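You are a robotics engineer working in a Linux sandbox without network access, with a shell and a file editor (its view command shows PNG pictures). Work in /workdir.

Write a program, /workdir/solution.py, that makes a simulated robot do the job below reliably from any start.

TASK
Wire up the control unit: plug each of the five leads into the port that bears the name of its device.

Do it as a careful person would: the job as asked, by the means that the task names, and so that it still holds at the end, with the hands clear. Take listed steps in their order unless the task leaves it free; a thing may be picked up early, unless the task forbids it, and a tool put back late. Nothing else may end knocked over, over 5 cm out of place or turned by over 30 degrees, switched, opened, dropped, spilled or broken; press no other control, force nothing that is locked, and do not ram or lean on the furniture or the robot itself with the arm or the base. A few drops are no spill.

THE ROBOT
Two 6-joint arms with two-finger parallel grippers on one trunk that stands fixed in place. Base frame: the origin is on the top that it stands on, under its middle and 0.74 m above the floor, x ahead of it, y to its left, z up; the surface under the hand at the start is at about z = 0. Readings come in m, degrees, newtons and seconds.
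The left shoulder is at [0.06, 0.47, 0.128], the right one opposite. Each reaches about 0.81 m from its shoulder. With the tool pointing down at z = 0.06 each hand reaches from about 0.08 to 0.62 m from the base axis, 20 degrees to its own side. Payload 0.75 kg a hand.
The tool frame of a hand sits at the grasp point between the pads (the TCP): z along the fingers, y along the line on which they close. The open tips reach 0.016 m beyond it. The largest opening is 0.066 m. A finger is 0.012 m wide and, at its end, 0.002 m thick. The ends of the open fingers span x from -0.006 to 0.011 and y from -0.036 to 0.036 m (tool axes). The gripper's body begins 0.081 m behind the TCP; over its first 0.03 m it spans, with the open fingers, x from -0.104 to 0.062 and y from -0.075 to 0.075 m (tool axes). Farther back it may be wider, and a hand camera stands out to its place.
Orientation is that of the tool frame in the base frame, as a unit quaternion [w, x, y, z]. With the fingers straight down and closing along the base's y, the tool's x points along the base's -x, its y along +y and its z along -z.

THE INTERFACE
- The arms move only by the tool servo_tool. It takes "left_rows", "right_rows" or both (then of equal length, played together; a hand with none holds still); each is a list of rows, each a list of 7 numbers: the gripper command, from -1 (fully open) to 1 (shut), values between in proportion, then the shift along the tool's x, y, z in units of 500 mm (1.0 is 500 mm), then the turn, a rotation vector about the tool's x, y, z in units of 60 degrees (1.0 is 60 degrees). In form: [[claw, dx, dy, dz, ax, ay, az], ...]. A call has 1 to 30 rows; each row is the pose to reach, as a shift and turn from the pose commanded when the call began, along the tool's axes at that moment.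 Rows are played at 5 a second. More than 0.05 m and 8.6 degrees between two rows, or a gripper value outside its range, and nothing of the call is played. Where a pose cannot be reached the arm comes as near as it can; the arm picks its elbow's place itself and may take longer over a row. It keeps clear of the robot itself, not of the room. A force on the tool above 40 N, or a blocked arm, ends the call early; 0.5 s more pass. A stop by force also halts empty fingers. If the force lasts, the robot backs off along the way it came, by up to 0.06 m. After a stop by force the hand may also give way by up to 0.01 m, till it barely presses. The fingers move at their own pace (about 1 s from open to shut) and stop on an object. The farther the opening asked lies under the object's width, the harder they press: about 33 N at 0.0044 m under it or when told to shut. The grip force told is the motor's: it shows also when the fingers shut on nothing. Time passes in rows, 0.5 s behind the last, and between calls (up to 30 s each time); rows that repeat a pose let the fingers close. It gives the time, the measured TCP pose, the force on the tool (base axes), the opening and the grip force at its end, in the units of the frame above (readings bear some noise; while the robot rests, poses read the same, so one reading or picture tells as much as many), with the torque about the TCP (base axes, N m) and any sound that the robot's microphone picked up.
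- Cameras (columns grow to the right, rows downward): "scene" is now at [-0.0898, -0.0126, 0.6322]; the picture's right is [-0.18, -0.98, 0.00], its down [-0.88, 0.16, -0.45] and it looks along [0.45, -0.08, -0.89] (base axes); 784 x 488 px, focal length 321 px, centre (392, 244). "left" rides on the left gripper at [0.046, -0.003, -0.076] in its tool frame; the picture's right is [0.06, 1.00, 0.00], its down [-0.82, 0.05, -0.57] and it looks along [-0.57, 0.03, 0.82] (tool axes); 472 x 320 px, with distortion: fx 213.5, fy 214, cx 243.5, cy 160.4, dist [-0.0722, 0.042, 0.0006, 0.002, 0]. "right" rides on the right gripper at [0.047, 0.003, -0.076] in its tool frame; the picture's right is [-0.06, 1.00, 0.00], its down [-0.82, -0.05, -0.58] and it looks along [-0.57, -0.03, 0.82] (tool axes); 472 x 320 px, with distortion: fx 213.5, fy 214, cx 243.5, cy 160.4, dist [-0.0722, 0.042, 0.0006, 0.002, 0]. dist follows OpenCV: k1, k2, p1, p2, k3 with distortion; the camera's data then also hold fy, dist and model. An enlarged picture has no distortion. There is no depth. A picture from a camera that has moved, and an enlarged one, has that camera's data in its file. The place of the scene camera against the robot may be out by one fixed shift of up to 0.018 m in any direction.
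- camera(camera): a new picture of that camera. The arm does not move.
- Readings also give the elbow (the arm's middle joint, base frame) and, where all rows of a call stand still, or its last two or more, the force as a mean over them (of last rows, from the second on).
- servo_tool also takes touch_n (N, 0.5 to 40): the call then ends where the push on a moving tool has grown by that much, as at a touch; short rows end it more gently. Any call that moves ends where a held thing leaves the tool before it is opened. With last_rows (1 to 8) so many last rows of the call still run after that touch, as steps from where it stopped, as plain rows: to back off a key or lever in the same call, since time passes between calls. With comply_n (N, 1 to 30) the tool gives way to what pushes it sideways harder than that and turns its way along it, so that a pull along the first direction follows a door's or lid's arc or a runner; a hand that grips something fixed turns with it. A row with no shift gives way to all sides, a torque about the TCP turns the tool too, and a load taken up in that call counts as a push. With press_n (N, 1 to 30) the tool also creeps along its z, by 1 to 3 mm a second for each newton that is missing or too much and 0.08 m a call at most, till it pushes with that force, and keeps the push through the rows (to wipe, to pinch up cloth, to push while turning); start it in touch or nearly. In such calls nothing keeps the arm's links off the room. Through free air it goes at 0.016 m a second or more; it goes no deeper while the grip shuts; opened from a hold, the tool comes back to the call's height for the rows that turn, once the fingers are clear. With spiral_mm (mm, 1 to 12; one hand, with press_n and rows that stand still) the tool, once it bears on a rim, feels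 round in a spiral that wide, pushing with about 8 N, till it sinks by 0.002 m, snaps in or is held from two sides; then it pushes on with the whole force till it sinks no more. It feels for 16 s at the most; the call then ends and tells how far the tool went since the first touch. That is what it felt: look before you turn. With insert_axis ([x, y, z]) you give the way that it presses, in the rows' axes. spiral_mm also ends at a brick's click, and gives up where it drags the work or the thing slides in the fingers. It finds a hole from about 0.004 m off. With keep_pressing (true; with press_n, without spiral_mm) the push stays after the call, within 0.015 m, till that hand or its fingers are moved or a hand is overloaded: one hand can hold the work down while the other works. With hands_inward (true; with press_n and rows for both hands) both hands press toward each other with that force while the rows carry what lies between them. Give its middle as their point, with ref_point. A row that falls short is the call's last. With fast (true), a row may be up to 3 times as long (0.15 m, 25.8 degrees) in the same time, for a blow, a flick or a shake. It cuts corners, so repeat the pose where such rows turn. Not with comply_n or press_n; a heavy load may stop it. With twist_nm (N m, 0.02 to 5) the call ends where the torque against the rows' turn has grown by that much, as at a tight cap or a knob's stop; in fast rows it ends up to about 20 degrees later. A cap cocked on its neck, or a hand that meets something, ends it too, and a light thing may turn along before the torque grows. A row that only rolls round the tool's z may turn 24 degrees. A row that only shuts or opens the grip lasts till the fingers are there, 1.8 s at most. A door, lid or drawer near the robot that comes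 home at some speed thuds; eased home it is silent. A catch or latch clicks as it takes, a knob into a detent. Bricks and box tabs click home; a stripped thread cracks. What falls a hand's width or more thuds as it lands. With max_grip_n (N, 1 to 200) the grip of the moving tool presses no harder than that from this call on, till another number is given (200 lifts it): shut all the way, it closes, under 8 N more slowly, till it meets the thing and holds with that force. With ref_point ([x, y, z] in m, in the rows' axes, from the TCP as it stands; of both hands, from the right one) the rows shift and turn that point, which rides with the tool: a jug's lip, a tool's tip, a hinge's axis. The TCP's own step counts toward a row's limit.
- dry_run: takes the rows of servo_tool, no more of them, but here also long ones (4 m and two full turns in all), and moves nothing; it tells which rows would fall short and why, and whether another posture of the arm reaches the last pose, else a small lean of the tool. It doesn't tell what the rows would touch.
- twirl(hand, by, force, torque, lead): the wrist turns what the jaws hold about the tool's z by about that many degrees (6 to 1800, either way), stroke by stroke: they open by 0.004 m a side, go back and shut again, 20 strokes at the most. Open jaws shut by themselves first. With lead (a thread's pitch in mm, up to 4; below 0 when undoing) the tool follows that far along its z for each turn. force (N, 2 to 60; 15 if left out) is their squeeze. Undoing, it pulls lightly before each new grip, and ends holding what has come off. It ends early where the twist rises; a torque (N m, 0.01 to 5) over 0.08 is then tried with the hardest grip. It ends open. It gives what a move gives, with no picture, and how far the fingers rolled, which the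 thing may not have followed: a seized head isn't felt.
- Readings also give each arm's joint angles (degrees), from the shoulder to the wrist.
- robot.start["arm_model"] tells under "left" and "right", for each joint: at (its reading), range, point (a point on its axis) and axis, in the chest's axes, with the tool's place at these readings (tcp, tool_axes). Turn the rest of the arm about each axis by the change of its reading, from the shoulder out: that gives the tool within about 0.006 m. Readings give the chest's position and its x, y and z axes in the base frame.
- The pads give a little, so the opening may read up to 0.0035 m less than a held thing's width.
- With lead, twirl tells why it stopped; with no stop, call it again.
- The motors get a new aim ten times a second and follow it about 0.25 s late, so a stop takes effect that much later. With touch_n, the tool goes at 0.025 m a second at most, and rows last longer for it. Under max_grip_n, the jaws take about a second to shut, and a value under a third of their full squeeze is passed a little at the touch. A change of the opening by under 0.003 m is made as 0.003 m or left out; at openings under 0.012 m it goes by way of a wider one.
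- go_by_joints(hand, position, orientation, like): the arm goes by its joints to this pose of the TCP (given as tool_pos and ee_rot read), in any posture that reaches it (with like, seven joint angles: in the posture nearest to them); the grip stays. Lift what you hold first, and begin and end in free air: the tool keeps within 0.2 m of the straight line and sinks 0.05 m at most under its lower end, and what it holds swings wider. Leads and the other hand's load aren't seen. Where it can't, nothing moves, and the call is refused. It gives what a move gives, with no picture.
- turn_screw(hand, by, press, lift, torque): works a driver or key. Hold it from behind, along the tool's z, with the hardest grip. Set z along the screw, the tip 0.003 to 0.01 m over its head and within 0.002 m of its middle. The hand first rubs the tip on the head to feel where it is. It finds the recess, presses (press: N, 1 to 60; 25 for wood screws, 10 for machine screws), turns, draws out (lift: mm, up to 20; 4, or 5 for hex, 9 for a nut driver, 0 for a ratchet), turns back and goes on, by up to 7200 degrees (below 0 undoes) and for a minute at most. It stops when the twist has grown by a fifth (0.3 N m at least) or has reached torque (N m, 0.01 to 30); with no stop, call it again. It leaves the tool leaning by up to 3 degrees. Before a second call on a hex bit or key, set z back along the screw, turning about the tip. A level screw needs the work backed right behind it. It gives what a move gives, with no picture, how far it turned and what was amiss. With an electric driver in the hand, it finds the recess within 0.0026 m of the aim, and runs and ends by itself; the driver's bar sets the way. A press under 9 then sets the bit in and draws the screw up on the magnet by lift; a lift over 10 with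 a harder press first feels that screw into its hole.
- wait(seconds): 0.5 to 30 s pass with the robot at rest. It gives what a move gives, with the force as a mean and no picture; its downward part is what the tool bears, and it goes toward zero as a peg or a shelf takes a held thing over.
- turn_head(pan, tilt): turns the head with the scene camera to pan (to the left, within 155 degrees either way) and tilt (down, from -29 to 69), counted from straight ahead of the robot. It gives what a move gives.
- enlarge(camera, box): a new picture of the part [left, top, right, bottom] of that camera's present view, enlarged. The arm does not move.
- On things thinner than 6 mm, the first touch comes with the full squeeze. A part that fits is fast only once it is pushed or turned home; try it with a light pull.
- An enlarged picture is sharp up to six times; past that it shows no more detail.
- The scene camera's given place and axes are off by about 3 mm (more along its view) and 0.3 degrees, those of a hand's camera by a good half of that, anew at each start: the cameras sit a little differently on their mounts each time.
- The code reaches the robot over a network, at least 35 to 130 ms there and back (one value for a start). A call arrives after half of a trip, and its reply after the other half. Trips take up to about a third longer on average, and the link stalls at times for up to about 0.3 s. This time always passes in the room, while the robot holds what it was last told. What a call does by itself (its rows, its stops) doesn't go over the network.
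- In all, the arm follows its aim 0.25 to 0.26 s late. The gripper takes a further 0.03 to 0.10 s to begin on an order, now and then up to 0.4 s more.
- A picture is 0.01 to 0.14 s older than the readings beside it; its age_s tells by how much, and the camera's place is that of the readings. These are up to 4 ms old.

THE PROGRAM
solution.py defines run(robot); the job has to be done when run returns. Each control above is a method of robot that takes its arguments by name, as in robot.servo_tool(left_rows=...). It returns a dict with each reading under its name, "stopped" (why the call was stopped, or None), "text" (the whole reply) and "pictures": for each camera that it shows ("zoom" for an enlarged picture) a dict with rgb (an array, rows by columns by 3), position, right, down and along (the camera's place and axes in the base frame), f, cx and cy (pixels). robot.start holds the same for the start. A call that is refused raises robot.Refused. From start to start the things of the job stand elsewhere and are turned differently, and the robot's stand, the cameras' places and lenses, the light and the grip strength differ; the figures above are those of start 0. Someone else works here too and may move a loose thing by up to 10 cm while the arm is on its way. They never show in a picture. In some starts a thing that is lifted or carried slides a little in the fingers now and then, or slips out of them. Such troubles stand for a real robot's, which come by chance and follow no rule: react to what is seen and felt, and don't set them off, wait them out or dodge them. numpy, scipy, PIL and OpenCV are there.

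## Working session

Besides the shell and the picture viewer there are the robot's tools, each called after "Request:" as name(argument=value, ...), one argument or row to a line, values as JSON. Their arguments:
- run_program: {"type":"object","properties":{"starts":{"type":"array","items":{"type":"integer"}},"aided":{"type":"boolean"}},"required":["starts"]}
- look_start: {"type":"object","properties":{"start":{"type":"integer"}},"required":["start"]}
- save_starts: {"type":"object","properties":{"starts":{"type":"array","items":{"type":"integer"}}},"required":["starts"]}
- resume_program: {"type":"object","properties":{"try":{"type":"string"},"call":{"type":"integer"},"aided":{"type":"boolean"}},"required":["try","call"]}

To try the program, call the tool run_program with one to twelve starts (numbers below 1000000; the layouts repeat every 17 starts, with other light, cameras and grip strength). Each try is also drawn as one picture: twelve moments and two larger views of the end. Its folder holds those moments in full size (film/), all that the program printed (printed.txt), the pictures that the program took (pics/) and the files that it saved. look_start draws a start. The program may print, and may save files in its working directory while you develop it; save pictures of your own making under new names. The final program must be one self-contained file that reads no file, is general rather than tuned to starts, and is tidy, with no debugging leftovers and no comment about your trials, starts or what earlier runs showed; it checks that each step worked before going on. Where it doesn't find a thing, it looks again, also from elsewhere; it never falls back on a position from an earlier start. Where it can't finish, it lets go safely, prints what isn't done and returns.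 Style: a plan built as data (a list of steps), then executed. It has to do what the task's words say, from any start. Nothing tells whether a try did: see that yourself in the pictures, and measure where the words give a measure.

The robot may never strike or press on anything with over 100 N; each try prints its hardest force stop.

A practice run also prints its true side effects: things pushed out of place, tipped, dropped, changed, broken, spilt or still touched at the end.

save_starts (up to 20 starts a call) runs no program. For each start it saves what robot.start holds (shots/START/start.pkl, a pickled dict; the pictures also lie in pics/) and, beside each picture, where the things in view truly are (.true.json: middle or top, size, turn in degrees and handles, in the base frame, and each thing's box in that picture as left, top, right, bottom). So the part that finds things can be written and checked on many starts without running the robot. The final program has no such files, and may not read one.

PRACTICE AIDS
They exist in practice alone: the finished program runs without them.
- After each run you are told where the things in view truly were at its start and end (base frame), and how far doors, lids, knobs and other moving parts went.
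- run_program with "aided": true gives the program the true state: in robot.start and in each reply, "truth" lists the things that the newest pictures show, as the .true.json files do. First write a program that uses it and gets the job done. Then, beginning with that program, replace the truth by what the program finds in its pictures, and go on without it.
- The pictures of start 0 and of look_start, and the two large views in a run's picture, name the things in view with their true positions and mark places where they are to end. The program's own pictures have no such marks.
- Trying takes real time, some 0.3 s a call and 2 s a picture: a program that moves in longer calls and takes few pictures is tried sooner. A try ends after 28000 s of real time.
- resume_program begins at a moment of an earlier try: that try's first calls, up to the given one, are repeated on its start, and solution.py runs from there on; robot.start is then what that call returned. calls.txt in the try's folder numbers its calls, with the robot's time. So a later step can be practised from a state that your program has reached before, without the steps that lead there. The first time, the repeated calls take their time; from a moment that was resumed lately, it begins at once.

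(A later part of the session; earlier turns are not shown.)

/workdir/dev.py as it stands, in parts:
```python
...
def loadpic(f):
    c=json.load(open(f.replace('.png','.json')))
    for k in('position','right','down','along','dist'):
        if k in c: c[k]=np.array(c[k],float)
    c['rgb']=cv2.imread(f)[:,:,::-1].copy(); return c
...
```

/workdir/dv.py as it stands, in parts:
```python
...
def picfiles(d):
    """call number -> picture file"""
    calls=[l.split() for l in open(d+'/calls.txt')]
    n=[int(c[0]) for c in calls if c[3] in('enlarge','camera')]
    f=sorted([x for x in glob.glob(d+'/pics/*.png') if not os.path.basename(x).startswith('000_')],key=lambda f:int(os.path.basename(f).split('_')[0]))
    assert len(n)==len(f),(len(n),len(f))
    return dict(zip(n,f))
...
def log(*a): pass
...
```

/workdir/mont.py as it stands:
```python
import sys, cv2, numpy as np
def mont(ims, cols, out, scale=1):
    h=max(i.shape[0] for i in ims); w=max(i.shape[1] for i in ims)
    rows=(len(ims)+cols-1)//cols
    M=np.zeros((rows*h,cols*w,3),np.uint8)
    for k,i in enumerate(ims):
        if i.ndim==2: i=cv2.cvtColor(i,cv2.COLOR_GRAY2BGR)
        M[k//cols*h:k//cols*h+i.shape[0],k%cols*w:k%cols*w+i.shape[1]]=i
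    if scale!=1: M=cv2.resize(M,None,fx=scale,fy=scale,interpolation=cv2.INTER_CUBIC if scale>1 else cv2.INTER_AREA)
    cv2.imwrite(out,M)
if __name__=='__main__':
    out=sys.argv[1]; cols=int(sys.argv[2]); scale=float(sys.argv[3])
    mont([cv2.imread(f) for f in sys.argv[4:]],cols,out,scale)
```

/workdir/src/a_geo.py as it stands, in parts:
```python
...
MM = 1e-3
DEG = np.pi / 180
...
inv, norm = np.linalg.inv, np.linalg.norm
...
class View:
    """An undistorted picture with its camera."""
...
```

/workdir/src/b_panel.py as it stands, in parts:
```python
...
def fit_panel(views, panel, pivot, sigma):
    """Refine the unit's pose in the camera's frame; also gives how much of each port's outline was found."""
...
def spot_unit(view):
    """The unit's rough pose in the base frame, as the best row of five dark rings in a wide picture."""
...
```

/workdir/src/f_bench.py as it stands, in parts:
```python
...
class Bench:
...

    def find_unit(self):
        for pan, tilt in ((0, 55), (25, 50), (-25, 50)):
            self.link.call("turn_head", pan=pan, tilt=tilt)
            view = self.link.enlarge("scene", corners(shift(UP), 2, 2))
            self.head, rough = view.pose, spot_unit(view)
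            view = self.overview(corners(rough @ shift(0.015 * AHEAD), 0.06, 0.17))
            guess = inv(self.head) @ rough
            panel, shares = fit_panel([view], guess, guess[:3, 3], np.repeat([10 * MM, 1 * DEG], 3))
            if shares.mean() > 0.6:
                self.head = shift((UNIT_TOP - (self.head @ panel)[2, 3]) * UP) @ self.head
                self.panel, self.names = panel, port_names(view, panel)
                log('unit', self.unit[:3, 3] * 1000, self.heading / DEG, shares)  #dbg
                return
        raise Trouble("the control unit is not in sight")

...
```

```bash
cd /workdir && grep -n "" runs/015_start3/log.txt | sed -n 55,135p | cut -c1-170; cat show.py insp.py dv.py t34.py
```

```text
55:  press 15 (0 0 5)
56:  boot 1 12.00 2.45
57:  in 12.00 dir [-0.15 0.04] cam [-1.5 -37.8 101.3] rings 2.88 F [4.6 6.8 12.6]
58:  boot 1 12.00 2.50
59:  in 12.00 dir [-0.21 -0.09] cam [-1.4 -39.3 101.2] rings 2.96 F [-1.8 -4.5 0.1]
60:-- 1 withdraw 70 92.70
61:-- 1 inspect 73 100.30
62:  taken 1 0.64
63:  taken 3 0.04
64:  taken 0 0.06
65:  taken 2 0.02
66:  taken 4 0.09
67:-- 3 find 74 100.30
68:plug [354.1 153.3 9.4] -4.34 [-0.94 -0.44 0.29] 0.88 moved 0.10
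69:-- 3 lay_out 75 100.30
70:arm left 0.22 0.00 [0.00 0.00 0.00]
71:-- 3 pick 75 100.30
72:near (([8.7 27.5 -3.5] [-0.91 -0.39 0.38] 0.73) ([30.3 -12.6 -3.6] [0.23 -0.25 -0.73] 0.73))
73:  follow 0.82
74:  follow 0.94
75: down [-23.3 0.4 22.4] z 7.53 [0.4 -0.4 2.1]
76:  follow 0.92
77: down [-18.9 2.1 7.7] z 7.71 [-1.5 3.0 1.3]
78:  follow 0.91
79: down [-15.7 -1.3 3.4] z 8.06 [-0.9 3.1 1.8]
80:  follow 1.00
81: down [-15.8 -2.7 0.9] z 8.51 [-0.1 -0.9 4.8]
82:  follow 1.00
83: down [-5.8 -4.4 1.8] z 7.83 [-6.5 3.8 6.9]
84:  follow 1.00
85: down [-1.4 -2.8 1.3] z 8.01 [-7.3 3.6 5.7]
86: shut 17.50 28.80 [-2.1 2.8 3.4]
87:-- 3 carry 92 126.40
88:snapshot 95
89:  held [0.9 -37.4 97.3] [3.2 3.3] 0.88
90: slid [-3.9 2.3 -1.0]
91:  names (0.03 0.12 0) 2.77
92: offset [12.5 27.3 -1.4] [13.8 24.9 -1.7] [1.7 2.8 -1.6]
93:-- 3 enter 100 138.30
94:  held [0.9 -37.4 97.3] [3.1 3.5] 0.97
95:  tip [-61.2 0.1 13.7] dir [-0.23 0.16] cam [0.9 -37.4 97.3] 1.00 rings 3.70 F [-3.9 3.8 0.4]
96:  tip [-48.8 0.7 8.6] dir [-0.27 -0.33] cam [0.9 -37.4 97.3] 0.98 rings 3.40 F [-2.8 2.4 0.4]
97:  tip [-21.6 1.3 5.3] dir [-0.16 0.22] cam [0.9 -37.4 97.3] 0.96 rings 3.26 F [-2.7 3.3 0.3]
98:  tip [0.8 2.4 7.9] dir [-0.32 0.14] cam [0.9 -37.4 97.3] 1.00 rings 2.88 F [-3.2 4.0 0.5]
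99:  tip [1.0 0.1 6.0] dir [-0.08 -0.22] cam [0.9 -37.4 97.3] 1.00 rings 2.72 F [-1.40 0.00 0.60]
100:  tip [-0.8 -1.5 2.7] dir [0.14 -0.21] cam [0.9 -37.4 97.3] 1.00 rings 2.68 F [0.5 0.2 2.6]
101:  tip [-0.8 -1.3 2.3] dir [-0.00 -0.02] cam [0.9 -37.4 97.3] 1.00 rings 2.72 F [-0.10 1.00 0.60]
102:  tip [-0.3 0.2 1.9] dir [-0.16 0.17] cam [0.9 -37.4 97.3] 1.00 rings 2.70 F [1.4 -3.6 -1.2]
103:  tip [0.77 0.09 -1.36] dir [-0.09 -0.12] cam [0.8 -37.4 97.3] 1.00 rings 2.77 F [0.9 0.3 2.2]
104:  press 5 (0 0 3)
105:  tip [-0.8 0.0 -3.8] dir [-0.00 0.19] cam [0.8 -37.4 97.3] 0.92 rings 2.72 F [-0.9 1.1 4.7]
106:-- 3 seat 122 154.70
107: variant 0 left
108:  press 9 (0 0 5)
109:  boot 3 7.00 0.69
110:TROUBLE its plug is not seen to stand in the port
111:-- 3 let_go 124 158.20
112:   ! 126 servo_tool () stopped in row 4 (left hand): the held thing left the tool; the commanded pose is now the measured one
113:TROUBLE the left arm was stopped: stopped in row 4 (left hand): the held thing left the tool; the commanded pose is now the measured one
114:-- 3 let_go 126 161.50
115:-- 3 inspect 131 169.00
116:  taken 1 0.64
117:  taken 3 0.18
118:  taken 0 0.07
119:  taken 2 0.11
120:  taken 4 0.09
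121:-- 3 find 132 169.00
122:TROUBLE its plug is not in sight
123:-- 3 let_go 149 232.00
124:-- 3 inspect 154 240.30
125:  taken 1 0.63
126:  taken 3 0.18
127:  taken 0 0.07
128:  taken 2 0.12
129:  taken 4 0.09
130:-- 3 find 155 240.30
131:TROUBLE its plug is not in sight
132:-- 3 let_go 172 301.60
133:-- 3 inspect 177 310.40
134:  taken 1 0.63
135:  taken 3 0.19
from dv import *
ims=[]
for a in sys.argv[2:]:
    run,cs=a.split(':'); d=glob.glob('runs/%s_start%s'%tuple(run.split('_')))[0]; F=picfiles(d)
    for c in cs.split(','):
        c=min(F,key=lambda k:abs(k-int(c)+0.1)); v=View(loadpic(F[c])); im=draw(v,k=660/v.size[0])
        cv2.putText(im,'%s:%d'%(run,c),(5,20),0,0.6,(0,255,255),2); ims.append(im)
mont(ims,int(sys.argv[1]),'view/a.png')
from dv import *
ims=[]
for a in sys.argv[2:]:
    d=glob.glob('runs/%s_start%s'%tuple(a.split('_')))[0]; F=picfiles(d)
    for l in open(d+'/log.txt'):
        if l.startswith('--') and 'inspect' in l:
            c=int(l.split()[3])+1; v=View(loadpic(F[c])); im=draw(v,k=400/v.size[0],gamma=1)[10:220]
            cv2.putText(im,'%s:%d'%(a,c),(5,20),0,0.5,(0,0,255),1); ims.append(im)
    while len(ims)%5: ims.append(ims[-1]*0)
mont(ims,int(sys.argv[1]),'view/a.png')
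from dev import loadpic,glob,pickle,json
from mont import mont
import time,sys,os
exec(''.join(open(f).read() for f in sorted(glob.glob('/workdir/src/[a-e]_*.py'))))
np.set_printoptions(precision=2,suppress=True,linewidth=220)
def picfiles(d):
    """call number -> picture file"""
    calls=[l.split() for l in open(d+'/calls.txt')]
    n=[int(c[0]) for c in calls if c[3] in('enlarge','camera')]
    f=sorted([x for x in glob.glob(d+'/pics/*.png') if not os.path.basename(x).startswith('000_')],key=lambda f:int(os.path.basename(f).split('_')[0]))
    assert len(n)==len(f),(len(n),len(f))
    return dict(zip(n,f))
def recs(d):
    R=pickle.load(open(d+'/rec.pkl','rb')); F=picfiles(d)
    for r in R: r['files']=[F[r['call']-r['n']+1+i] for i in range(r['n'])]
    return R
def views(r): return [View(loadpic(f)) for f in r['files']]
def draw(view,panel=None,plug=None,k=2,gamma=0.7):
    im=cv2.resize((255*(view.rgb/255.)**gamma).astype(np.uint8),None,fx=k,fy=k,interpolation=cv2.INTER_CUBIC)
    for P,c in ((None if panel is None else apply(panel,PANEL_POINTS),(0,255,0)),(None if plug is None else plug_outline(*plug)[0],(255,0,255))):
        if P is None: continue
        for p in view.pixels(P):
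            if np.abs(p).max()<5000: cv2.circle(im,tuple(((p+.5)*k*16-8).astype(int)),16,c,-1,cv2.LINE_AA,4)
    return np.ascontiguousarray(im[:,:,::-1])
def log(*a): pass
def record(*a,**k): pass
def loadrec(d):
    out=[]
    with open(d+'/rec.pkl','rb') as f:
        while True:
            try: out.append(pickle.load(f))
            except EOFError: return out
from dv import *
occ,emp=[],[]
for d in sorted(glob.glob('runs/014_*')):
    F=picfiles(d); R={}
    for r in loadrec(d):
        if r['panel'][2,3]>0.4: R.setdefault(r['call'],[r['panel'],set()])[1].add(r['port'])
    for c,(panel,ports) in R.items():
        v=View(loadpic(F[c]))
        for p in range(5):
            tip,axis=apply(panel,port_centre(p)-12*MM*UP),-panel[:3,2]
            t,a,s=fit_plug([v],tip,axis,np.array([1.5*MM,.7*MM,.2*MM,.02,.005]),reaches=(1.5,1,.7))
            (occ if p in ports else emp).append((s,float(plug_scorer(v,1.)(t,a)[0]),standing_depth(v,panel,p) is not None))
for n,a in (('occ',occ),('emp',emp)):
    a=np.array(a,float); print(n,len(a),np.percentile(a,[0,5,50,95,100],axis=0).T)
```

```bash
cd /workdir && cat src/a_geo.py src/b_panel.py src/d_names.py src/z_dbg.py build.sh
```

```text
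"""Plug each of the five leads into the port of the control unit that bears its device's name."""

from collections import namedtuple

import cv2
import numpy as np
from scipy import ndimage
from scipy.optimize import linear_sum_assignment
from scipy.spatial.transform import Rotation

MM = 1e-3
DEG = np.pi / 180
AHEAD, LEFT, UP = np.eye(3)
inv, norm = np.linalg.inv, np.linalg.norm


class Trouble(Exception):
    """A step did not have the result it was meant to have."""


# ---------------------------------------------------------------- geometry

def unit(vectors):
    return vectors / np.maximum(norm(vectors, axis=-1, keepdims=True), 1e-12)


def dot(a, b):
    return np.sum(a * b, -1, keepdims=True)


def turn(vector):
    return Rotation.from_rotvec(vector).as_matrix()


def turn_of(matrix):
    return Rotation.from_matrix(matrix).as_rotvec()


def wrapped(angle):
    return (angle + np.pi) % (2 * np.pi) - np.pi


def frame(axes=np.eye(3), origin=(0, 0, 0)):
    pose = np.eye(4)
    pose[:3, :3], pose[:3, 3] = axes, origin
    return pose


def shift(offset):
    return frame(origin=offset)


def level_frame(origin, heading):
    return frame(turn(heading * UP), origin)


def heading_of(direction):
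    return np.arctan2(direction[1], direction[0])


def apply(pose, points):
    return np.asarray(points) @ pose[:3, :3].T + pose[:3, 3]


def nudge(step, pivot):
    """The motion made of the shift step[:3] and the turn step[3:] about the pivot."""
    axes = turn(step[3:])
    return frame(axes, pivot - axes @ pivot + step[:3])


def corners(pose, *half_size):
    """The corners of a rectangle or box about the origin of a frame."""
    half = np.pad(half_size, (0, 3 - len(half_size)))
    return apply(pose, half * (np.indices((2, 2, 2)).reshape(3, -1).T * 2 - 1))


def gap(start, goal):
    """The shift and turn that take one pose to another."""
    return np.r_[goal[:3, 3] - start[:3, 3], turn_of(goal[:3, :3] @ start[:3, :3].T)]


# ---------------------------------------------------------------- pictures

class View:
    """An undistorted picture with its camera."""

    def __init__(self, picture):
        self.rgb = np.asarray(picture["rgb"], np.float32)
        self.colour = np.log(self.rgb + 12)
        self.grey = np.log(self.rgb.mean(2) + 12)
        u, _, vt = np.linalg.svd(np.column_stack([picture[k] for k in ("right", "down", "along")]))
        self.pose = frame(u @ vt, picture["position"])
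        self.f = float(picture["f"])
        self.centre = np.array([picture["cx"], picture["cy"]]) - 0.5
        self.size = np.array(self.grey.shape[::-1])

    def pixels(self, points):
        """Where points given in the camera's frame appear."""
        return self.centre + self.f * points[..., :2] / np.maximum(points[..., 2:], MM)

    def inside(self, pixels, margin=2):
        return np.all((pixels >= margin) & (pixels <= self.size - 1 - margin), axis=-1)

    def scale(self, points):
        """Pixels to the millimetre at these points."""
        return MM * self.f / np.median(abs(points[..., 2]))

    def flattened(self, image, plane, xs, ys):
        """The image as seen square-on to a plane in the camera's frame, and which of it is in view."""
        points = apply(plane, np.stack(np.broadcast_arrays(xs[None, :], ys[:, None], 0.0), -1))
        pixels = self.pixels(points)
        blur = max(0.3, 0.4 * abs(xs[1] - xs[0]) / MM * self.scale(points))
        return sample(cv2.GaussianBlur(image, (0, 0), blur), pixels), self.inside(pixels, 0)


def sample(image, pixels):
    """Bilinear samples of an image at an array of pixels of any shape."""
    flat = np.clip(pixels, -1e4, 1e4).astype(np.float32).reshape(-1, 2)
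    count = len(flat)
    flat = np.pad(flat, ((0, -count % 1024), (0, 0))).reshape(-1, 1024, 2)
    values = cv2.remap(image, flat, None, cv2.INTER_LINEAR, borderMode=cv2.BORDER_REPLICATE)
    return values.reshape((-1,) + image.shape[2:])[:count].reshape(pixels.shape[:-1] + image.shape[2:])


def hue_stressed(colours):
    """Colours in a space where a change of hue counts for more than one of brightness."""
    grey = colours.mean(-1, keepdims=True)
    return grey / np.sqrt(3) + (colours - grey)


def climb(score, seeds, sigma, spreads=(0.4, 0.25, 0.15, 0.1, 0.05), tries=50):
    """Improve each seed by random steps that shrink; gives the results and their scores, best first."""
    rng = np.random.default_rng(0)
    for spread in spreads:
        trials = seeds[:, None] + rng.normal(size=(len(seeds), tries, len(sigma))) * sigma * spread
        trials[:, 0] = seeds
        scores = score(trials.reshape(-1, len(sigma))).reshape(len(seeds), tries)
        seeds = trials[np.arange(len(seeds)), scores.argmax(1)]
    order = np.argsort(-scores.max(1))
    return seeds[order], scores.max(1)[order]


def best_guesses(score, sigma, count, keep):
    guesses = np.random.default_rng(0).normal(size=(count, len(sigma))) * sigma
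    guesses[0] = 0
    return guesses[np.argsort(-score(guesses))[:keep]]


def edge_slopes(image, pixels, normals, reach):
    """The slope of the image across each edge, at half-pixel steps within the reach."""
    offsets = np.arange(-reach - 1, reach + 1.01, 0.5)
    tangents = normals[:, ::-1] * [1, -1]
    line = pixels[:, None] + offsets[:, None] * normals[:, None]
    values = sum(sample(image, line + t * tangents[:, None]) for t in (-1, 0, 1)) / 3
    return offsets[2:-2], (values[:, 4:] + values[:, 3:-1] - values[:, 1:-3] - values[:, :-4]) / 2


def edge_peaks(offsets, strength):
    """The offset and strength of the clearest edge in each row, nearer ones being preferred."""
    rows = np.arange(len(strength))
    best = np.argmax(strength * np.exp(-0.5 * (offsets / offsets[-1]) ** 2), 1)
    inner = np.clip(best, 1, len(offsets) - 2)
    a, b, c = (strength[rows, inner + k] for k in (-1, 0, 1))
    between = np.clip(0.5 * (a - c) / np.minimum(a - 2 * b + c, -1e-6), -1, 1)
    return offsets[inner] + 0.5 * between, np.where(best == inner, b, 0)


def edge_normals(view, points, tangents):
    pixels = view.pixels(points)
    return pixels, unit(view.pixels(points + 1e-4 * tangents) - pixels)[..., ::-1] * [1, -1]


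def robust_step(jacobian, residual, weight, scale, prior_step, prior_sigma):
    """A least-squares step that ignores outliers and leans on a prior."""
    step = np.zeros(jacobian.shape[1])
    for widen in (4, 2, 1.4, 1, 1):
        error = (residual - jacobian @ step) / (scale * widen)
        w = weight / (1 + error ** 2) ** 2 / scale ** 2
        hessian = jacobian.T @ (w[:, None] * jacobian) + np.diag(prior_sigma ** -2.0)
        step = np.linalg.solve(hessian, jacobian.T @ (w * residual) + prior_step / prior_sigma ** 2)
    return step


def fit_edges(views, outline, strength, sigma, reaches, state=None):
    """Fit a model's edges to pictures from one camera.

    outline(state) gives edge points and tangents in the camera's frame; strength(view, pixels, normals,
    reach, shown) gives offsets and how edge-like each is, from 0 to 1; reaches are in mm.
    Gives the state and, for each point, whether it is in view and whether an edge lies on it."""
    state = np.zeros(len(sigma)) if state is None else np.array(state)
    for reach_mm in reaches:
        points, tangents = outline(state)
        moved = np.array([outline(state + 1e-5 * e)[0] for e in np.eye(len(sigma))])
        parts, seen, found = [], np.zeros(len(points), bool), np.zeros(len(points), bool)
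        for view in views:
            pixels, normals = edge_normals(view, points, tangents)
            shown = view.inside(pixels, 3)
            if not shown.any():
                continue
            pixels, normals, per_mm = pixels[shown], normals[shown], view.scale(points[shown])
            reach = max(2.0, np.ceil(reach_mm * per_mm))
            offset, level = edge_peaks(*strength(view, pixels, normals, reach, shown))
            jacobian = np.sum((view.pixels(moved[:, shown]) - pixels) * normals, -1).T / 1e-5
            weight = np.clip((level - 0.1) / 0.25, 0, 1)
            parts.append((jacobian, offset, weight, np.full(len(offset), max(0.5, reach / 4))))
            seen |= shown
            found[shown] |= (weight > 0.3) & (abs(offset) < max(1.0, 0.12 * per_mm))
        if not parts:
            break
        state += robust_step(*(np.concatenate(p) for p in zip(*parts)), -state, sigma)
    return state, seen, found


# ---------------------------------------------------------------- the control unit
# Its frame lies on the middle port, with x toward the names and y along the row of ports.

PORTS, PITCH, RING_RADIUS, UNIT_TOP = 5, 56 * MM, 13.05 * MM, 50 * MM
ARROW = np.array([[19.9, 0, 0], [28.1, -5.3, 0], [28.1, 5.3, 0]]) * MM


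def port_centre(port):
    return (port - PORTS // 2) * PITCH * LEFT


def spokes(count):
    angle = np.linspace(0, 2 * np.pi, count, endpoint=False)
    return np.column_stack([np.cos(angle), np.sin(angle), 0 * angle])


def at_every_port(points):
    return np.vstack([points + port_centre(port) for port in range(PORTS)])


def panel_edges():
    """Points and tangents on the outlines of the rings and arrows, dark lying on the same side of each."""
    points, tangents = [RING_RADIUS * spokes(48)], [np.cross(spokes(48), UP)]
    for a, b in zip(ARROW, np.roll(ARROW, -1, 0)):
        points.append(a + np.outer([0.3, 0.5, 0.7], b - a))
        tangents.append(np.tile(unit(a - b), (3, 1)))
    return at_every_port(np.vstack(points)), np.tile(np.vstack(tangents), (PORTS, 1))


PANEL_POINTS, PANEL_TANGENTS = panel_edges()
PANEL_DARK = at_every_port(np.vstack([9.5 * MM * spokes(10), ARROW.mean(0), ARROW.mean(0)]))
PANEL_LIGHT = at_every_port(np.vstack([17 * MM * spokes(10), ARROW.mean(0) + np.outer([-9, 9], MM * LEFT)]))


def fit_panel(views, panel, pivot, sigma):
    """Refine the unit's pose in the camera's frame; also gives how much of each port's outline was found."""
    def outline(state):
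        pose = nudge(state, pivot) @ panel
        return apply(pose, PANEL_POINTS), PANEL_TANGENTS @ pose[:3, :3].T

    def dark_to_light(view, pixels, normals, reach, shown):
        offsets, slope = edge_slopes(view.grey, pixels, normals, reach)
        return offsets, 1.5 * slope

    state, _, found = fit_edges(views, outline, dark_to_light, sigma, (3, 2, 1, 0.5, 0.5))
    return nudge(state, pivot) @ panel, found.reshape(PORTS, -1).mean(1)


def search_panel(views, panel, pivot, sigma):
    """Like fit_panel, for a pose that is known only roughly."""
    view = views[0]
    pairs = apply(panel, np.stack([PANEL_DARK, PANEL_LIGHT])) - pivot
    image = cv2.GaussianBlur(view.grey, (0, 0), 1.0)

    def score(steps):
        moved = np.einsum("nij,abj->nabi", turn(steps[:, 3:]), pairs) + (pivot + steps[:, :3])[:, None, None]
        pixels = view.pixels(moved)
        values = sample(image, pixels)
        contrast = np.clip(values[:, 1] - values[:, 0], -0.4, 0.4) * view.inside(pixels).all(1)
        return contrast.sum(1) - 0.15 * np.sum((steps / sigma) ** 2, 1)

    steps, _ = climb(score, best_guesses(score, sigma, 6000, 40), sigma)
    fits = [fit_panel(views, nudge(step, pivot) @ panel, pivot, sigma) for step in steps[:4]]
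    return max(fits, key=lambda fit: fit[1].sum())


def spot_unit(view):
    """The unit's rough pose in the base frame, as the best row of five dark rings in a wide picture."""
    step = 2 * MM
    xs, ys = np.arange(0.2, 0.8, step), np.arange(-0.45, 0.45, step)
    grey, _ = view.flattened(view.grey, inv(view.pose) @ shift(UNIT_TOP * UP), xs, ys)
    radius = np.hypot(*np.mgrid[-10:11, -10:11]) * step

    def ring_mean(image, inner, outer):
        ring = ((radius > inner * MM) & (radius < outer * MM)).astype(np.float32)
        return cv2.filter2D(image, -1, ring / ring.sum())

    around = ring_mean(grey, 15, 19)
    unevenness = np.sqrt(np.maximum(ring_mean(grey ** 2, 15, 19) - around ** 2, 0))
    ringness = around - ring_mean(grey, 6, 11.5) - unevenness
    rows = []
    for heading in np.arange(-60, 61, 1.5) * DEG:
        offsets = at_every_port(np.zeros(3)) @ turn(heading * UP).T / step
        total = sum(ndimage.shift(ringness, -offset[1::-1], order=0, cval=-1) for offset in offsets)
        row, column = np.unravel_index(total.argmax(), total.shape)
        rows.append((total.max(), xs[column], ys[row], heading))
    _, x, y, heading = max(rows)
    return level_frame([x, y, UNIT_TOP], heading)


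# ---------------------------------------------------------------- the names
# A device's label is read by comparing it with the names that the unit bears.

INK_STEP, LABEL_HEIGHT = 0.5 * MM, 30 * MM


def ink(view, plane, xs, ys):
    """How much darker than their light ground the thin strokes on a plane are."""
    grey, shown = view.flattened(view.grey, plane, xs, ys)
    ground = cv2.morphologyEx(grey, cv2.MORPH_CLOSE, np.ones((11, 11)))
    lightest = cv2.dilate(ground, np.ones((41, 41)))
    return cv2.GaussianBlur((1 - np.exp(grey - ground)) * np.exp(ground - lightest) * shown, (0, 0), 1.0)


def port_names(view, panel, margin=0.0):
    """Pictures of the ports' names, given the unit's pose in the camera's frame."""
    xs = np.arange(33 * MM - margin, 51 * MM + margin, INK_STEP)
    ys = np.arange(-26 * MM - margin, 26 * MM + margin, INK_STEP)
    return [ink(view, panel @ shift(port_centre(port)), xs, ys) for port in range(PORTS)]


def likeness(strokes, name):
    """How like the name each place is; bare places score nothing."""
    faint = np.random.default_rng(0).normal(0, 0.04, strokes.shape).astype(np.float32)
    return cv2.matchTemplate(strokes + faint, name, cv2.TM_CCOEFF_NORMED)


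def recognise_panel(views, guess, pivot, sigma, names):
    """Like search_panel; as the ports all look alike, their names tell which is which."""
    panel, shares = search_panel(views, guess, pivot, sigma)
    strokes = port_names(views[-1], panel, 2 * MM)

    def agreement(skip):
        return sum(max(likeness(strokes[port], names[port + skip]).max() - 0.5, 0) ** 2
                   for port in range(PORTS) if 0 <= port + skip < PORTS)

    log('  names', [agreement(k) for k in (-1, 0, 1)], norm(apply(panel @ inv(guess), pivot) - pivot) * 1000)  #dbg
    as_guessed = norm(apply(panel @ inv(guess), pivot) - pivot) < PITCH / 3
    support, skip = max((agreement(skip) + 0.06 * (as_guessed and skip == 0), skip) for skip in (-1, 0, 1))
    if support < 0.06 or shares.sum() < 1:
        raise Trouble("the ports cannot be made out")
    return fit_panel(views, panel @ shift(-skip * PITCH * LEFT), pivot, sigma)


Label = namedtuple("Label", "score port place")


def spot_labels(view, panel, side, names):
    """Places on one side of the unit that look like a port's name; places are in the unit's frame."""
    xs, ys = np.arange(-0.02, 0.12, INK_STEP), side * np.arange(0.16, 0.5, INK_STEP)[::side]
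    strokes = ink(view, panel @ shift((LABEL_HEIGHT - UNIT_TOP) * UP), xs, ys)
    labels = []
    for port, name in enumerate(names):
        for size in np.arange(0.7, 1.25, 0.04):
            sized = cv2.resize(name, None, fx=size, fy=size, interpolation=cv2.INTER_LINEAR)
            scores = likeness(strokes, sized)
            along = scores.max(1)
            for row in np.flatnonzero((along == ndimage.maximum_filter1d(along, 41)) & (along > 0.3)):
                place = xs[scores[row].argmax() + sized.shape[1] // 2], ys[row + sized.shape[0] // 2], 0
                labels.append(Label(along[row], port, np.array(place)))
    return labels


def settle_labels(labels):
    """The best label for each port, no two of them in one place; the clearest come first."""
    chosen = []
    for label in sorted(labels, key=lambda label: -label.score):
        if all(label.port != other.port and norm(label.place - other.place) > 45 * MM for other in chosen):
            chosen.append(label)
    return chosen


def lead_mismatch(view, panel, label_place, tints):
    """How far each tint is from that of the lead that leaves a device at the end opposite its label."""
    xs, ys = np.arange(-0.175, -0.125, MM), np.arange(-0.045, 0.045, MM)
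    colour, _ = view.flattened(view.colour, panel @ shift(label_place + (3 * MM - UNIT_TOP) * UP), xs, ys)
    strip = colour - ndimage.median_filter(colour, (31, 1, 1))
    mismatch = norm(hue_stressed(strip - np.reshape(tints, (-1, 1, 1, 3))), axis=-1)
    along_best_line = np.zeros(mismatch.shape[:2])
    for across in np.moveaxis(mismatch, 2, 0):
        along_best_line = ndimage.minimum_filter1d(along_best_line, 3) + across / len(xs)
    return along_best_line[:, abs(ys) < 20 * MM].min(1)



import pickle
np.set_printoptions(precision=2, suppress=True, linewidth=250)
def _fmt(a):
    if isinstance(a, np.ndarray) and a.ndim == 0: a = float(a)
    if isinstance(a, (float, np.floating)): return '%.2f' % a
    if isinstance(a, np.ndarray): return '[' + ' '.join(('%.1f' if abs(a).max() > 1.5 else '%.2f') % x for x in a.ravel()) + ']'
    if isinstance(a, (list, tuple)): return '(' + ' '.join(_fmt(x) for x in a) + ')'
    return str(a)
def log(*a):
    with open('log.txt', 'a') as f: f.write(' '.join(_fmt(x) for x in a) + '\n')
NCALL, LINK = [0], [None]
_call, _init = Link.call, Link.__init__
def _counted(self, control, **kw):
    NCALL[0] += 1
    r = _call(self, control, **kw)
    extra = [l for l in r['text'].split('\n') if l.startswith('heard')]
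    if extra or r['stopped']: log('   !', NCALL[0], control, extra, r['stopped'])
    return r
def _made(self, robot): _init(self, robot); LINK[0] = self
Link.call, Link.__init__ = _counted, _made
Bench.snapshot = lambda self: (log('snapshot', NCALL[0] + 1), self.overview(corners(self.unit @ shift([-0.08, 0, 0]), 0.17, 0.3)))
def record(kind, **data):
    with open('rec.pkl', 'ab') as f: pickle.dump(dict(kind=kind, call=NCALL[0], **data), f)
#!/bin/bash
cd /workdir
if [ "$1" = final ]; then cat src/[a-y]_*.py | grep -v '#dbg$' > solution.py; else cat src/[a-z]_*.py > solution.py; fi
python3 -c "import ast;ast.parse(open('/workdir/solution.py').read())" && wc -l solution.py
```

```bash
cd /workdir && python3 show.py 3 015_3:121,123,132,358 015_5:244,298
```

```text
(no output)
```

View /workdir/view/a.png

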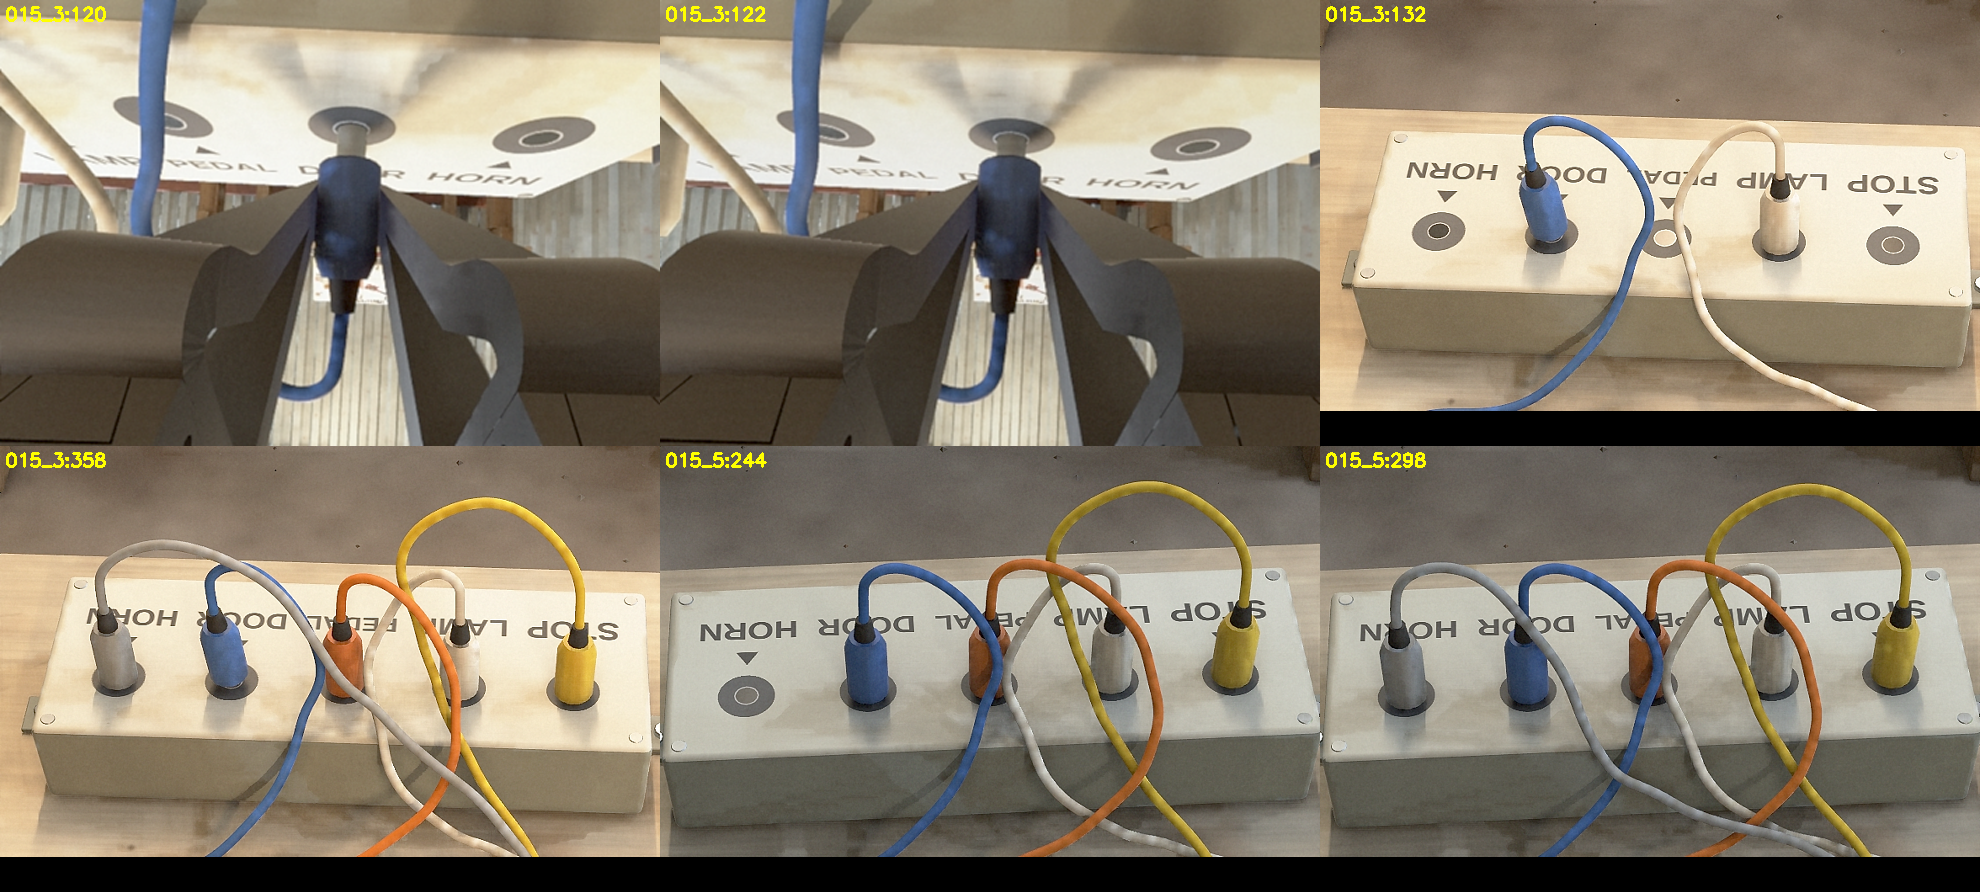

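```bash
cd /workdir && grep -h "  boot" runs/015_*/log.txt | awk '{print $2, $4}' | sort -k2 -n | head -25 | tr '\n' ';'; echo; for s in 6 9 10 12 13; do echo == $s; grep -nE -B14 "TROUBLE" runs/015_start$s/log.txt | grep -v follow | cut -c1-140; done
```

```text
3 0.66;3 0.69;3 0.91;3 0.92;3 0.93;3 0.94;3 0.94;3 0.97;3 1.05;4 1.07;4 1.10;3 1.13;4 1.16;3 1.17;4 1.17;4 1.17;4 1.17;4 1.22;3 1.23;4 1.23;4 1.24;4 1.25;4 1.27;3 1.29;4 1.34;
== 6
133- down [-14.0 -3.0 20.7] z 16.85 [0.10 1.30 1.40]
135- down [-16.8 -0.7 11.0] z 17.22 [0.2 0.4 1.9]
137- down [-17.0 -0.4 2.7] z 17.21 [0.0 1.1 1.8]
139- down [-16.5 -0.7 -1.5] z 17.78 [-0.30 -0.40 1.50]
141- down [-11.8 5.3 -1.6] z 17.13 [-6.6 -7.1 5.0]
143- down [-5.3 5.9 -1.2] z 16.73 [-4.4 -5.5 3.7]
145- down [12.2 -6.8 1.2] z 14.52 [2.6 8.5 -0.1]
146:TROUBLE the fingers do not get down beside its plug
== 9
189- down [-18.9 1.6 2.9] z 6.36 [0.7 0.7 2.0]
191- down [-18.8 1.0 0.7] z 6.19 [-1.7 -1.4 3.6]
193- down [-8.9 6.5 0.5] z 6.46 [-4.6 -6.1 4.7]
195- down [-5.6 4.3 -0.0] z 7.13 [-4.2 -2.4 1.9]
197- down [2.0 -1.7 0.1] z 6.74 [-5.1 -3.8 5.0]
198- shut 16.40 33.10 [-1.6 -2.6 2.3]
199--- 2 carry 204 254.70
200-snapshot 207
201-  held [-0.6 -32.2 97.9] [-3.7 4.6] 0.92
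202- slid [-10.4 0.1 -0.4]
203:TROUBLE its plug has slid too far in the fingers
--
277- down [-18.7 0.1 0.0] z 6.89 [-3.1 -5.4 4.9]
279- down [-11.7 7.5 0.2] z 6.90 [-2.1 -1.8 2.4]
281- down [3.8 -1.9 -0.2] z 6.92 [-5.1 -4.8 2.6]
283- down [3.9 -1.2 -0.5] z 7.05 [1.50 -1.20 1.40]
284- shut 17.50 32.80 [-1.1 -3.1 1.8]
285--- 4 carry 294 375.60
286-snapshot 297
287-  held [-1.1 -41.4 97.9] [-3.4 4.7] 0.84
288- slid [-1.17 0.15 0.26]
289-  names (0 0 0) 9.18
290:TROUBLE the ports cannot be made out
== 10
130- down [-19.6 0.4 24.5] z 6.60 [-1.6 -4.1 0.1]
132- down [-18.8 1.4 10.6] z 6.55 [0.20 0.60 1.20]
134- down [-18.2 1.2 1.9] z 6.88 [0.50 0.30 1.40]
136- down [-18.4 1.2 0.3] z 6.96 [-2.6 -1.1 5.0]
138- down [-10.0 8.3 -0.5] z 7.85 [-12.0 -6.4 10.9]
140- down [-4.1 7.1 -0.1] z 7.51 [-9.0 -2.6 6.9]
142- down [14.2 -6.8 0.3] z 8.23 [3.2 4.6 -2.3]
143:TROUBLE the fingers do not get down beside its plug
--
214- down [-19.1 -0.1 19.8] z 7.47 [-1.9 -5.8 0.8]
216- down [-19.1 1.7 11.5] z 7.59 [0.0 1.3 2.1]
218- down [-18.9 0.2 1.4] z 6.97 [-0.30 1.10 1.30]
220- down [-19.2 -0.0 0.1] z 6.99 [-2.7 -1.7 4.0]
222- down [-10.4 5.5 0.0] z 7.37 [-5.7 -6.4 4.5]
224- down [-4.3 3.4 -0.8] z 7.88 [-3.4 -4.3 2.2]
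226- down [14.8 -7.4 -1.1] z 8.10 [1.6 5.9 2.0]
227:TROUBLE the fingers do not get down beside its plug
--
297- down [-18.2 1.5 25.0] z 10.87 [0.4 -0.6 2.3]
299- down [-16.5 2.2 9.1] z 11.19 [-0.6 1.9 0.7]
301- down [-17.5 -1.1 3.0] z 11.23 [0.7 -1.3 1.6]
303- down [-17.8 -0.0 -0.1] z 11.35 [-0.1 -1.3 3.7]
305- down [-13.2 -5.1 0.0] z 11.59 [-3.6 4.9 2.9]
307- down [16.4 3.8 2.9] z 8.60 [-1.5 3.6 2.4]
309- down [7.5 2.5 1.9] z 9.29 [4.9 -5.0 -1.3]
310:TROUBLE the fingers do not get down beside its plug
== 12
186- down [-18.8 0.3 25.0] z 8.17 [0.6 -1.5 1.7]
188- down [-16.1 1.7 12.2] z 7.79 [0.5 -1.5 2.1]
190- down [-17.2 0.7 -0.3] z 8.37 [-1.2 1.6 3.0]
192- down [-17.7 0.2 0.2] z 8.02 [-0.5 1.0 4.4]
194- down [-10.2 -7.3 0.2] z 7.96 [-8.2 5.4 5.8]
196- down [-3.2 -4.2 0.4] z 7.55 [-6.1 3.2 5.0]
198- down [9.8 7.0 0.2] z 7.87 [1.4 -5.2 -1.0]
199:TROUBLE the fingers do not get down beside its plug
--
270- down [-17.5 -0.8 24.1] z 8.63 [0.30 -0.40 1.10]
272- down [-18.2 0.0 10.9] z 8.16 [0.6 -1.8 2.4]
274- down [-18.7 -0.1 0.9] z 8.11 [-1.6 3.2 0.8]
276- down [-18.1 -0.7 -0.5] z 8.15 [-3.3 6.8 4.7]
278- down [-13.3 -6.4 -0.2] z 8.24 [-6.5 7.4 4.6]
280- down [-8.0 -6.4 0.1] z 7.84 [-4.6 5.1 2.7]
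282- down [16.4 5.5 0.5] z 7.42 [1.3 -9.0 0.6]
283:TROUBLE the fingers do not get down beside its plug
== 13
100-  tip [0.26 -0.60 -1.42] dir [0.05 -0.10] cam [1.5 -41.1 99.2] 1.00 rings 2.79 F [-1.0 -0.7 2.5]
101-  press 5 (0 0 3)
102-  tip [-0.2 0.2 -3.8] dir [-0.26 0.29] cam [1.6 -41.1 99.2] 0.90 rings 2.74 F [0.0 2.6 4.1]
103--- 3 seat 118 143.80
104- variant 0 left
105-  press 9 (0 0 5)
106-  boot 3 7.60 0.94
107-  in 7.60 dir [-0.33 0.17] cam [1.6 -41.6 99.3] rings 2.53 F [0.5 1.4 8.2]
108-  press 12 (0 0 5)
109-  boot 3 9.40 0.93
110-  in 9.40 dir [-0.06 0.51] cam [1.6 -41.5 99.2] rings 2.51 F [-2.1 2.8 14.2]
111-   ! 123 servo_tool (heard: snap) None
112-  press 15 (0 0 5)
113-  boot 3 12.40 0.66
114:TROUBLE its plug is not seen to stand in the port
--
271- down [-16.7 0.2 2.2] z 10.28 [0.2 -0.4 2.0]
273- down [-17.2 -0.3 0.3] z 10.36 [-0.2 0.9 4.2]
275- down [-14.6 -4.7 0.8] z 9.94 [-2.8 3.3 1.4]
277- down [-4.6 -3.7 1.3] z 9.56 [-4.8 3.2 2.7]
279- down [1.3 0.3 1.8] z 8.98 [-3.4 -5.5 2.7]
280- shut 16.50 33.10 [0.60 -0.90 -0.50]
281--- 4 carry 286 347.80
282-snapshot 289
283-  held [0.5 -25.8 97.3] [2.2 -0.4] 0.85
284- slid [-15.3 1.7 -3.3]
285:TROUBLE its plug has slid too far in the fingers
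```

```bash
cd /workdir && grep -nE "^--|names|offset|rings" runs/015_start9/log.txt | tail -42 | cut -c1-140; python3 show.py 3 015_9:297,303,207 015_13:125,289 015_16:999
```

```text
235:  tip [-60.8 0.5 13.3] dir [-0.62 -0.21] cam [-0.9 -44.3 98.6] 0.91 rings 2.93 F [-2.9 -5.7 -1.1]
236:  tip [-47.6 -0.4 8.9] dir [-0.14 0.00] cam [-0.9 -44.3 98.6] 0.98 rings 3.16 F [-3.0 -5.3 -0.2]
237:  tip [-21.8 -1.0 7.9] dir [-0.21 -0.04] cam [-0.9 -44.3 98.6] 0.89 rings 3.12 F [-4.3 -5.9 -0.1]
238:  tip [-1.2 1.8 6.8] dir [-0.56 -0.22] cam [-0.9 -44.3 98.6] 0.99 rings 2.86 F [-4.3 -6.6 0.6]
239:  tip [-0.3 1.6 3.6] dir [-0.02 -0.06] cam [-0.9 -44.3 98.6] 0.99 rings 2.68 F [3.5 6.4 -0.1]
240:  tip [0.30 -1.09 0.94] dir [-0.13 -0.19] cam [-0.9 -44.3 98.6] 0.99 rings 2.82 F [3.2 6.5 -0.9]
241:  tip [0.8 -0.5 2.2] dir [0.21 0.07] cam [-0.9 -44.3 98.6] 0.99 rings 2.77 F [1.9 2.7 -2.9]
242:  tip [0.48 0.22 0.19] dir [0.13 0.28] cam [-0.9 -44.3 98.6] 0.97 rings 2.79 F [0.0 2.2 1.8]
244:  tip [-1.0 -0.3 -3.5] dir [-0.12 0.30] cam [-0.7 -44.5 98.7] 0.79 rings 2.79 F [2.8 5.6 3.2]
245:-- 2 seat 263 333.30
249:  in 8.20 dir [-0.53 -0.05] cam [-0.4 -44.8 100.3] rings 2.54 F [4.8 6.3 4.1]
253:  in 11.80 dir [-0.41 0.22] cam [-0.6 -44.5 100.5] rings 2.60 F [5.4 9.4 7.0]
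255:  in 11.60 dir [-0.31 -0.11] cam [0.4 -44.4 100.7] rings 2.46 F [-2.0 -3.0 -1.2]
256:-- 2 withdraw 270 342.40
257:-- 2 inspect 273 349.50
263:-- 4 find 274 349.50
265:-- 4 lay_out 275 349.50
267:-- 4 pick 275 349.50
285:-- 4 carry 294 375.60
289:  names (0 0 0) 9.18
291:-- 4 let_go 302 386.40
292:-- 4 inspect 312 409.50
298:-- 4 find 313 409.50
300:-- 4 lay_out 314 409.50
302:-- 4 pick 314 409.50
314:-- 4 carry 327 430.10
318:  names (0 0 0) 1.89
319: offset [5.6 -1.1 -3.8] [6.1 0.6 -3.0] [2.2 -0.6 2.1]
320:-- 4 enter 334 438.80
322:  tip [-60.8 -1.8 12.8] dir [-0.49 -0.63] cam [-0.9 -44.0 98.3] 0.97 rings 1.44 F [-3.1 -7.8 -0.8]
323:  tip [-46.3 0.6 7.7] dir [-0.30 -0.34] cam [-0.9 -44.0 98.3] 0.98 rings 1.39 F [-3.9 -8.3 0.1]
324:  tip [-22.3 -1.7 8.2] dir [0.04 0.16] cam [-0.9 -44.0 98.3] 0.83 rings 1.32 F [-3.8 -8.2 -0.6]
325:  tip [0.6 -1.5 6.9] dir [-0.38 -0.17] cam [-0.9 -44.0 98.3] 0.87 rings 1.40 F [-5.2 -8.8 -0.8]
326:  tip [0.2 -1.8 0.2] dir [-0.09 -0.58] cam [-0.9 -44.0 98.3] 0.97 rings 1.39 F [0.70 0.30 0.80]
327:  tip [-0.14 0.16 -0.89] dir [-0.16 -0.00] cam [-0.9 -44.0 98.3] 0.89 rings 1.35 F [1.7 2.4 -0.9]
328:  tip [-0.1 0.3 -1.6] dir [0.22 -0.01] cam [-0.9 -43.7 98.3] 0.92 rings 1.39 F [3.2 6.9 0.1]
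330:  tip [-0.9 -0.3 -6.3] dir [-0.17 0.21] cam [-0.8 -43.9 98.3] 0.86 rings 1.23 F [6.8 11.8 3.1]
331:-- 4 seat 352 452.10
336:  in 11.60 dir [-0.40 0.08] cam [-0.7 -43.8 99.5] rings 1.21 F [3.3 8.5 7.7]
338:  in 11.60 dir [-0.47 0.11] cam [-0.8 -43.8 99.5] rings 1.23 F [0.7 3.8 -0.1]
339:-- 4 withdraw 357 457.80
340:-- 4 inspect 360 465.40
```

View /workdir/view/a.png

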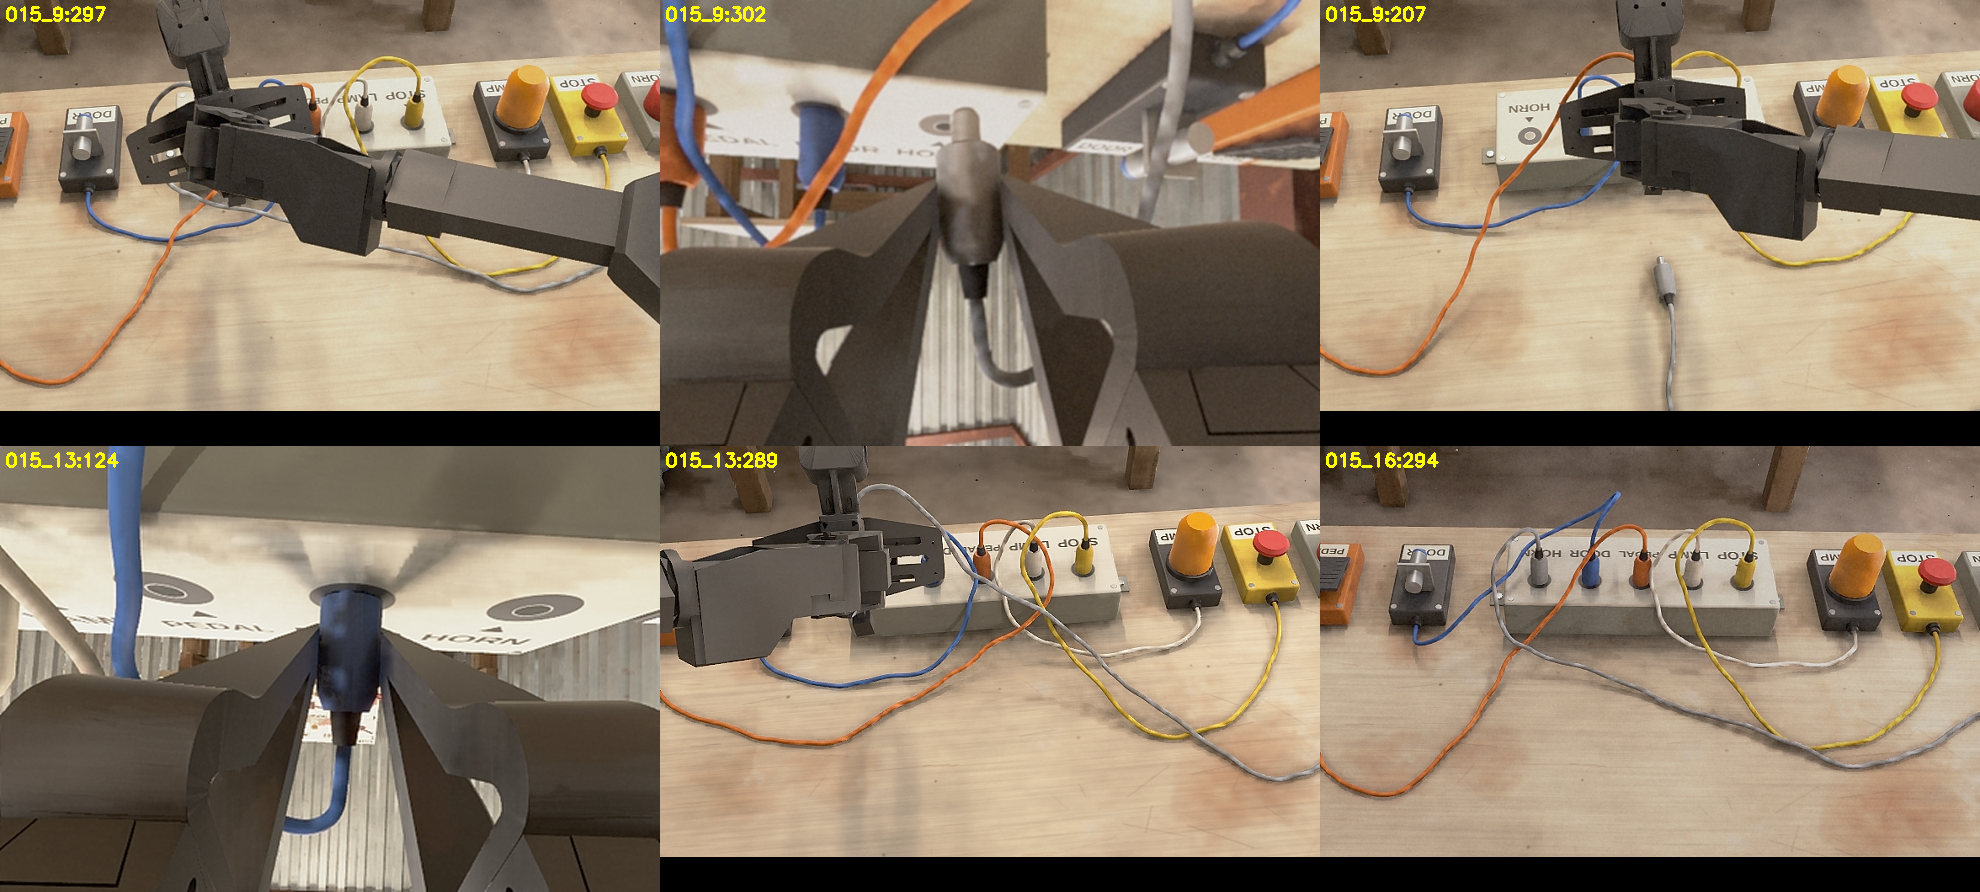

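```bash
cd /workdir && python3 show.py 3 015_9:298,331,335 015_3:96,100,314 && cat > t35.py <<'E'
from dv import *
import re
rows=[]
for d in sorted(glob.glob('runs/015_*'))+sorted(glob.glob('runs/014_*')):
    F=picfiles(d); L=open(d+'/log.txt').read().split('\n')
    # the unit's pose in the head camera from the first overview
    c0=[int(l.split()[2]) for l in L if l.startswith('--') and 'find_unit' in l][0]
    v=View(loadpic(F[c0+2])); head=v.pose; rough=spot_unit(v); v=View(loadpic(F[c0+3]))
    g=inv(head)@rough; panel,sh=fit_panel([v],g,g[:3,3],np.repeat([10*MM,DEG],3)); ref=v
    occ=set(); n=0
    for l in L:
        w=l.split()
        if l.startswith('--') and len(w)==5 and w[2]=='seat': occ.add(int(w[1]))
        if l.startswith('--') and len(w)==5 and w[2]=='inspect' and n<8:
            n+=1; rows.append((d,int(w[3])+1,F[int(w[3])+1],F[c0+3],panel,set(occ)))
pickle.dump(rows,open('insp.pkl','wb')); print(len(rows))
E
python3 t35.py
```

```text
108
```

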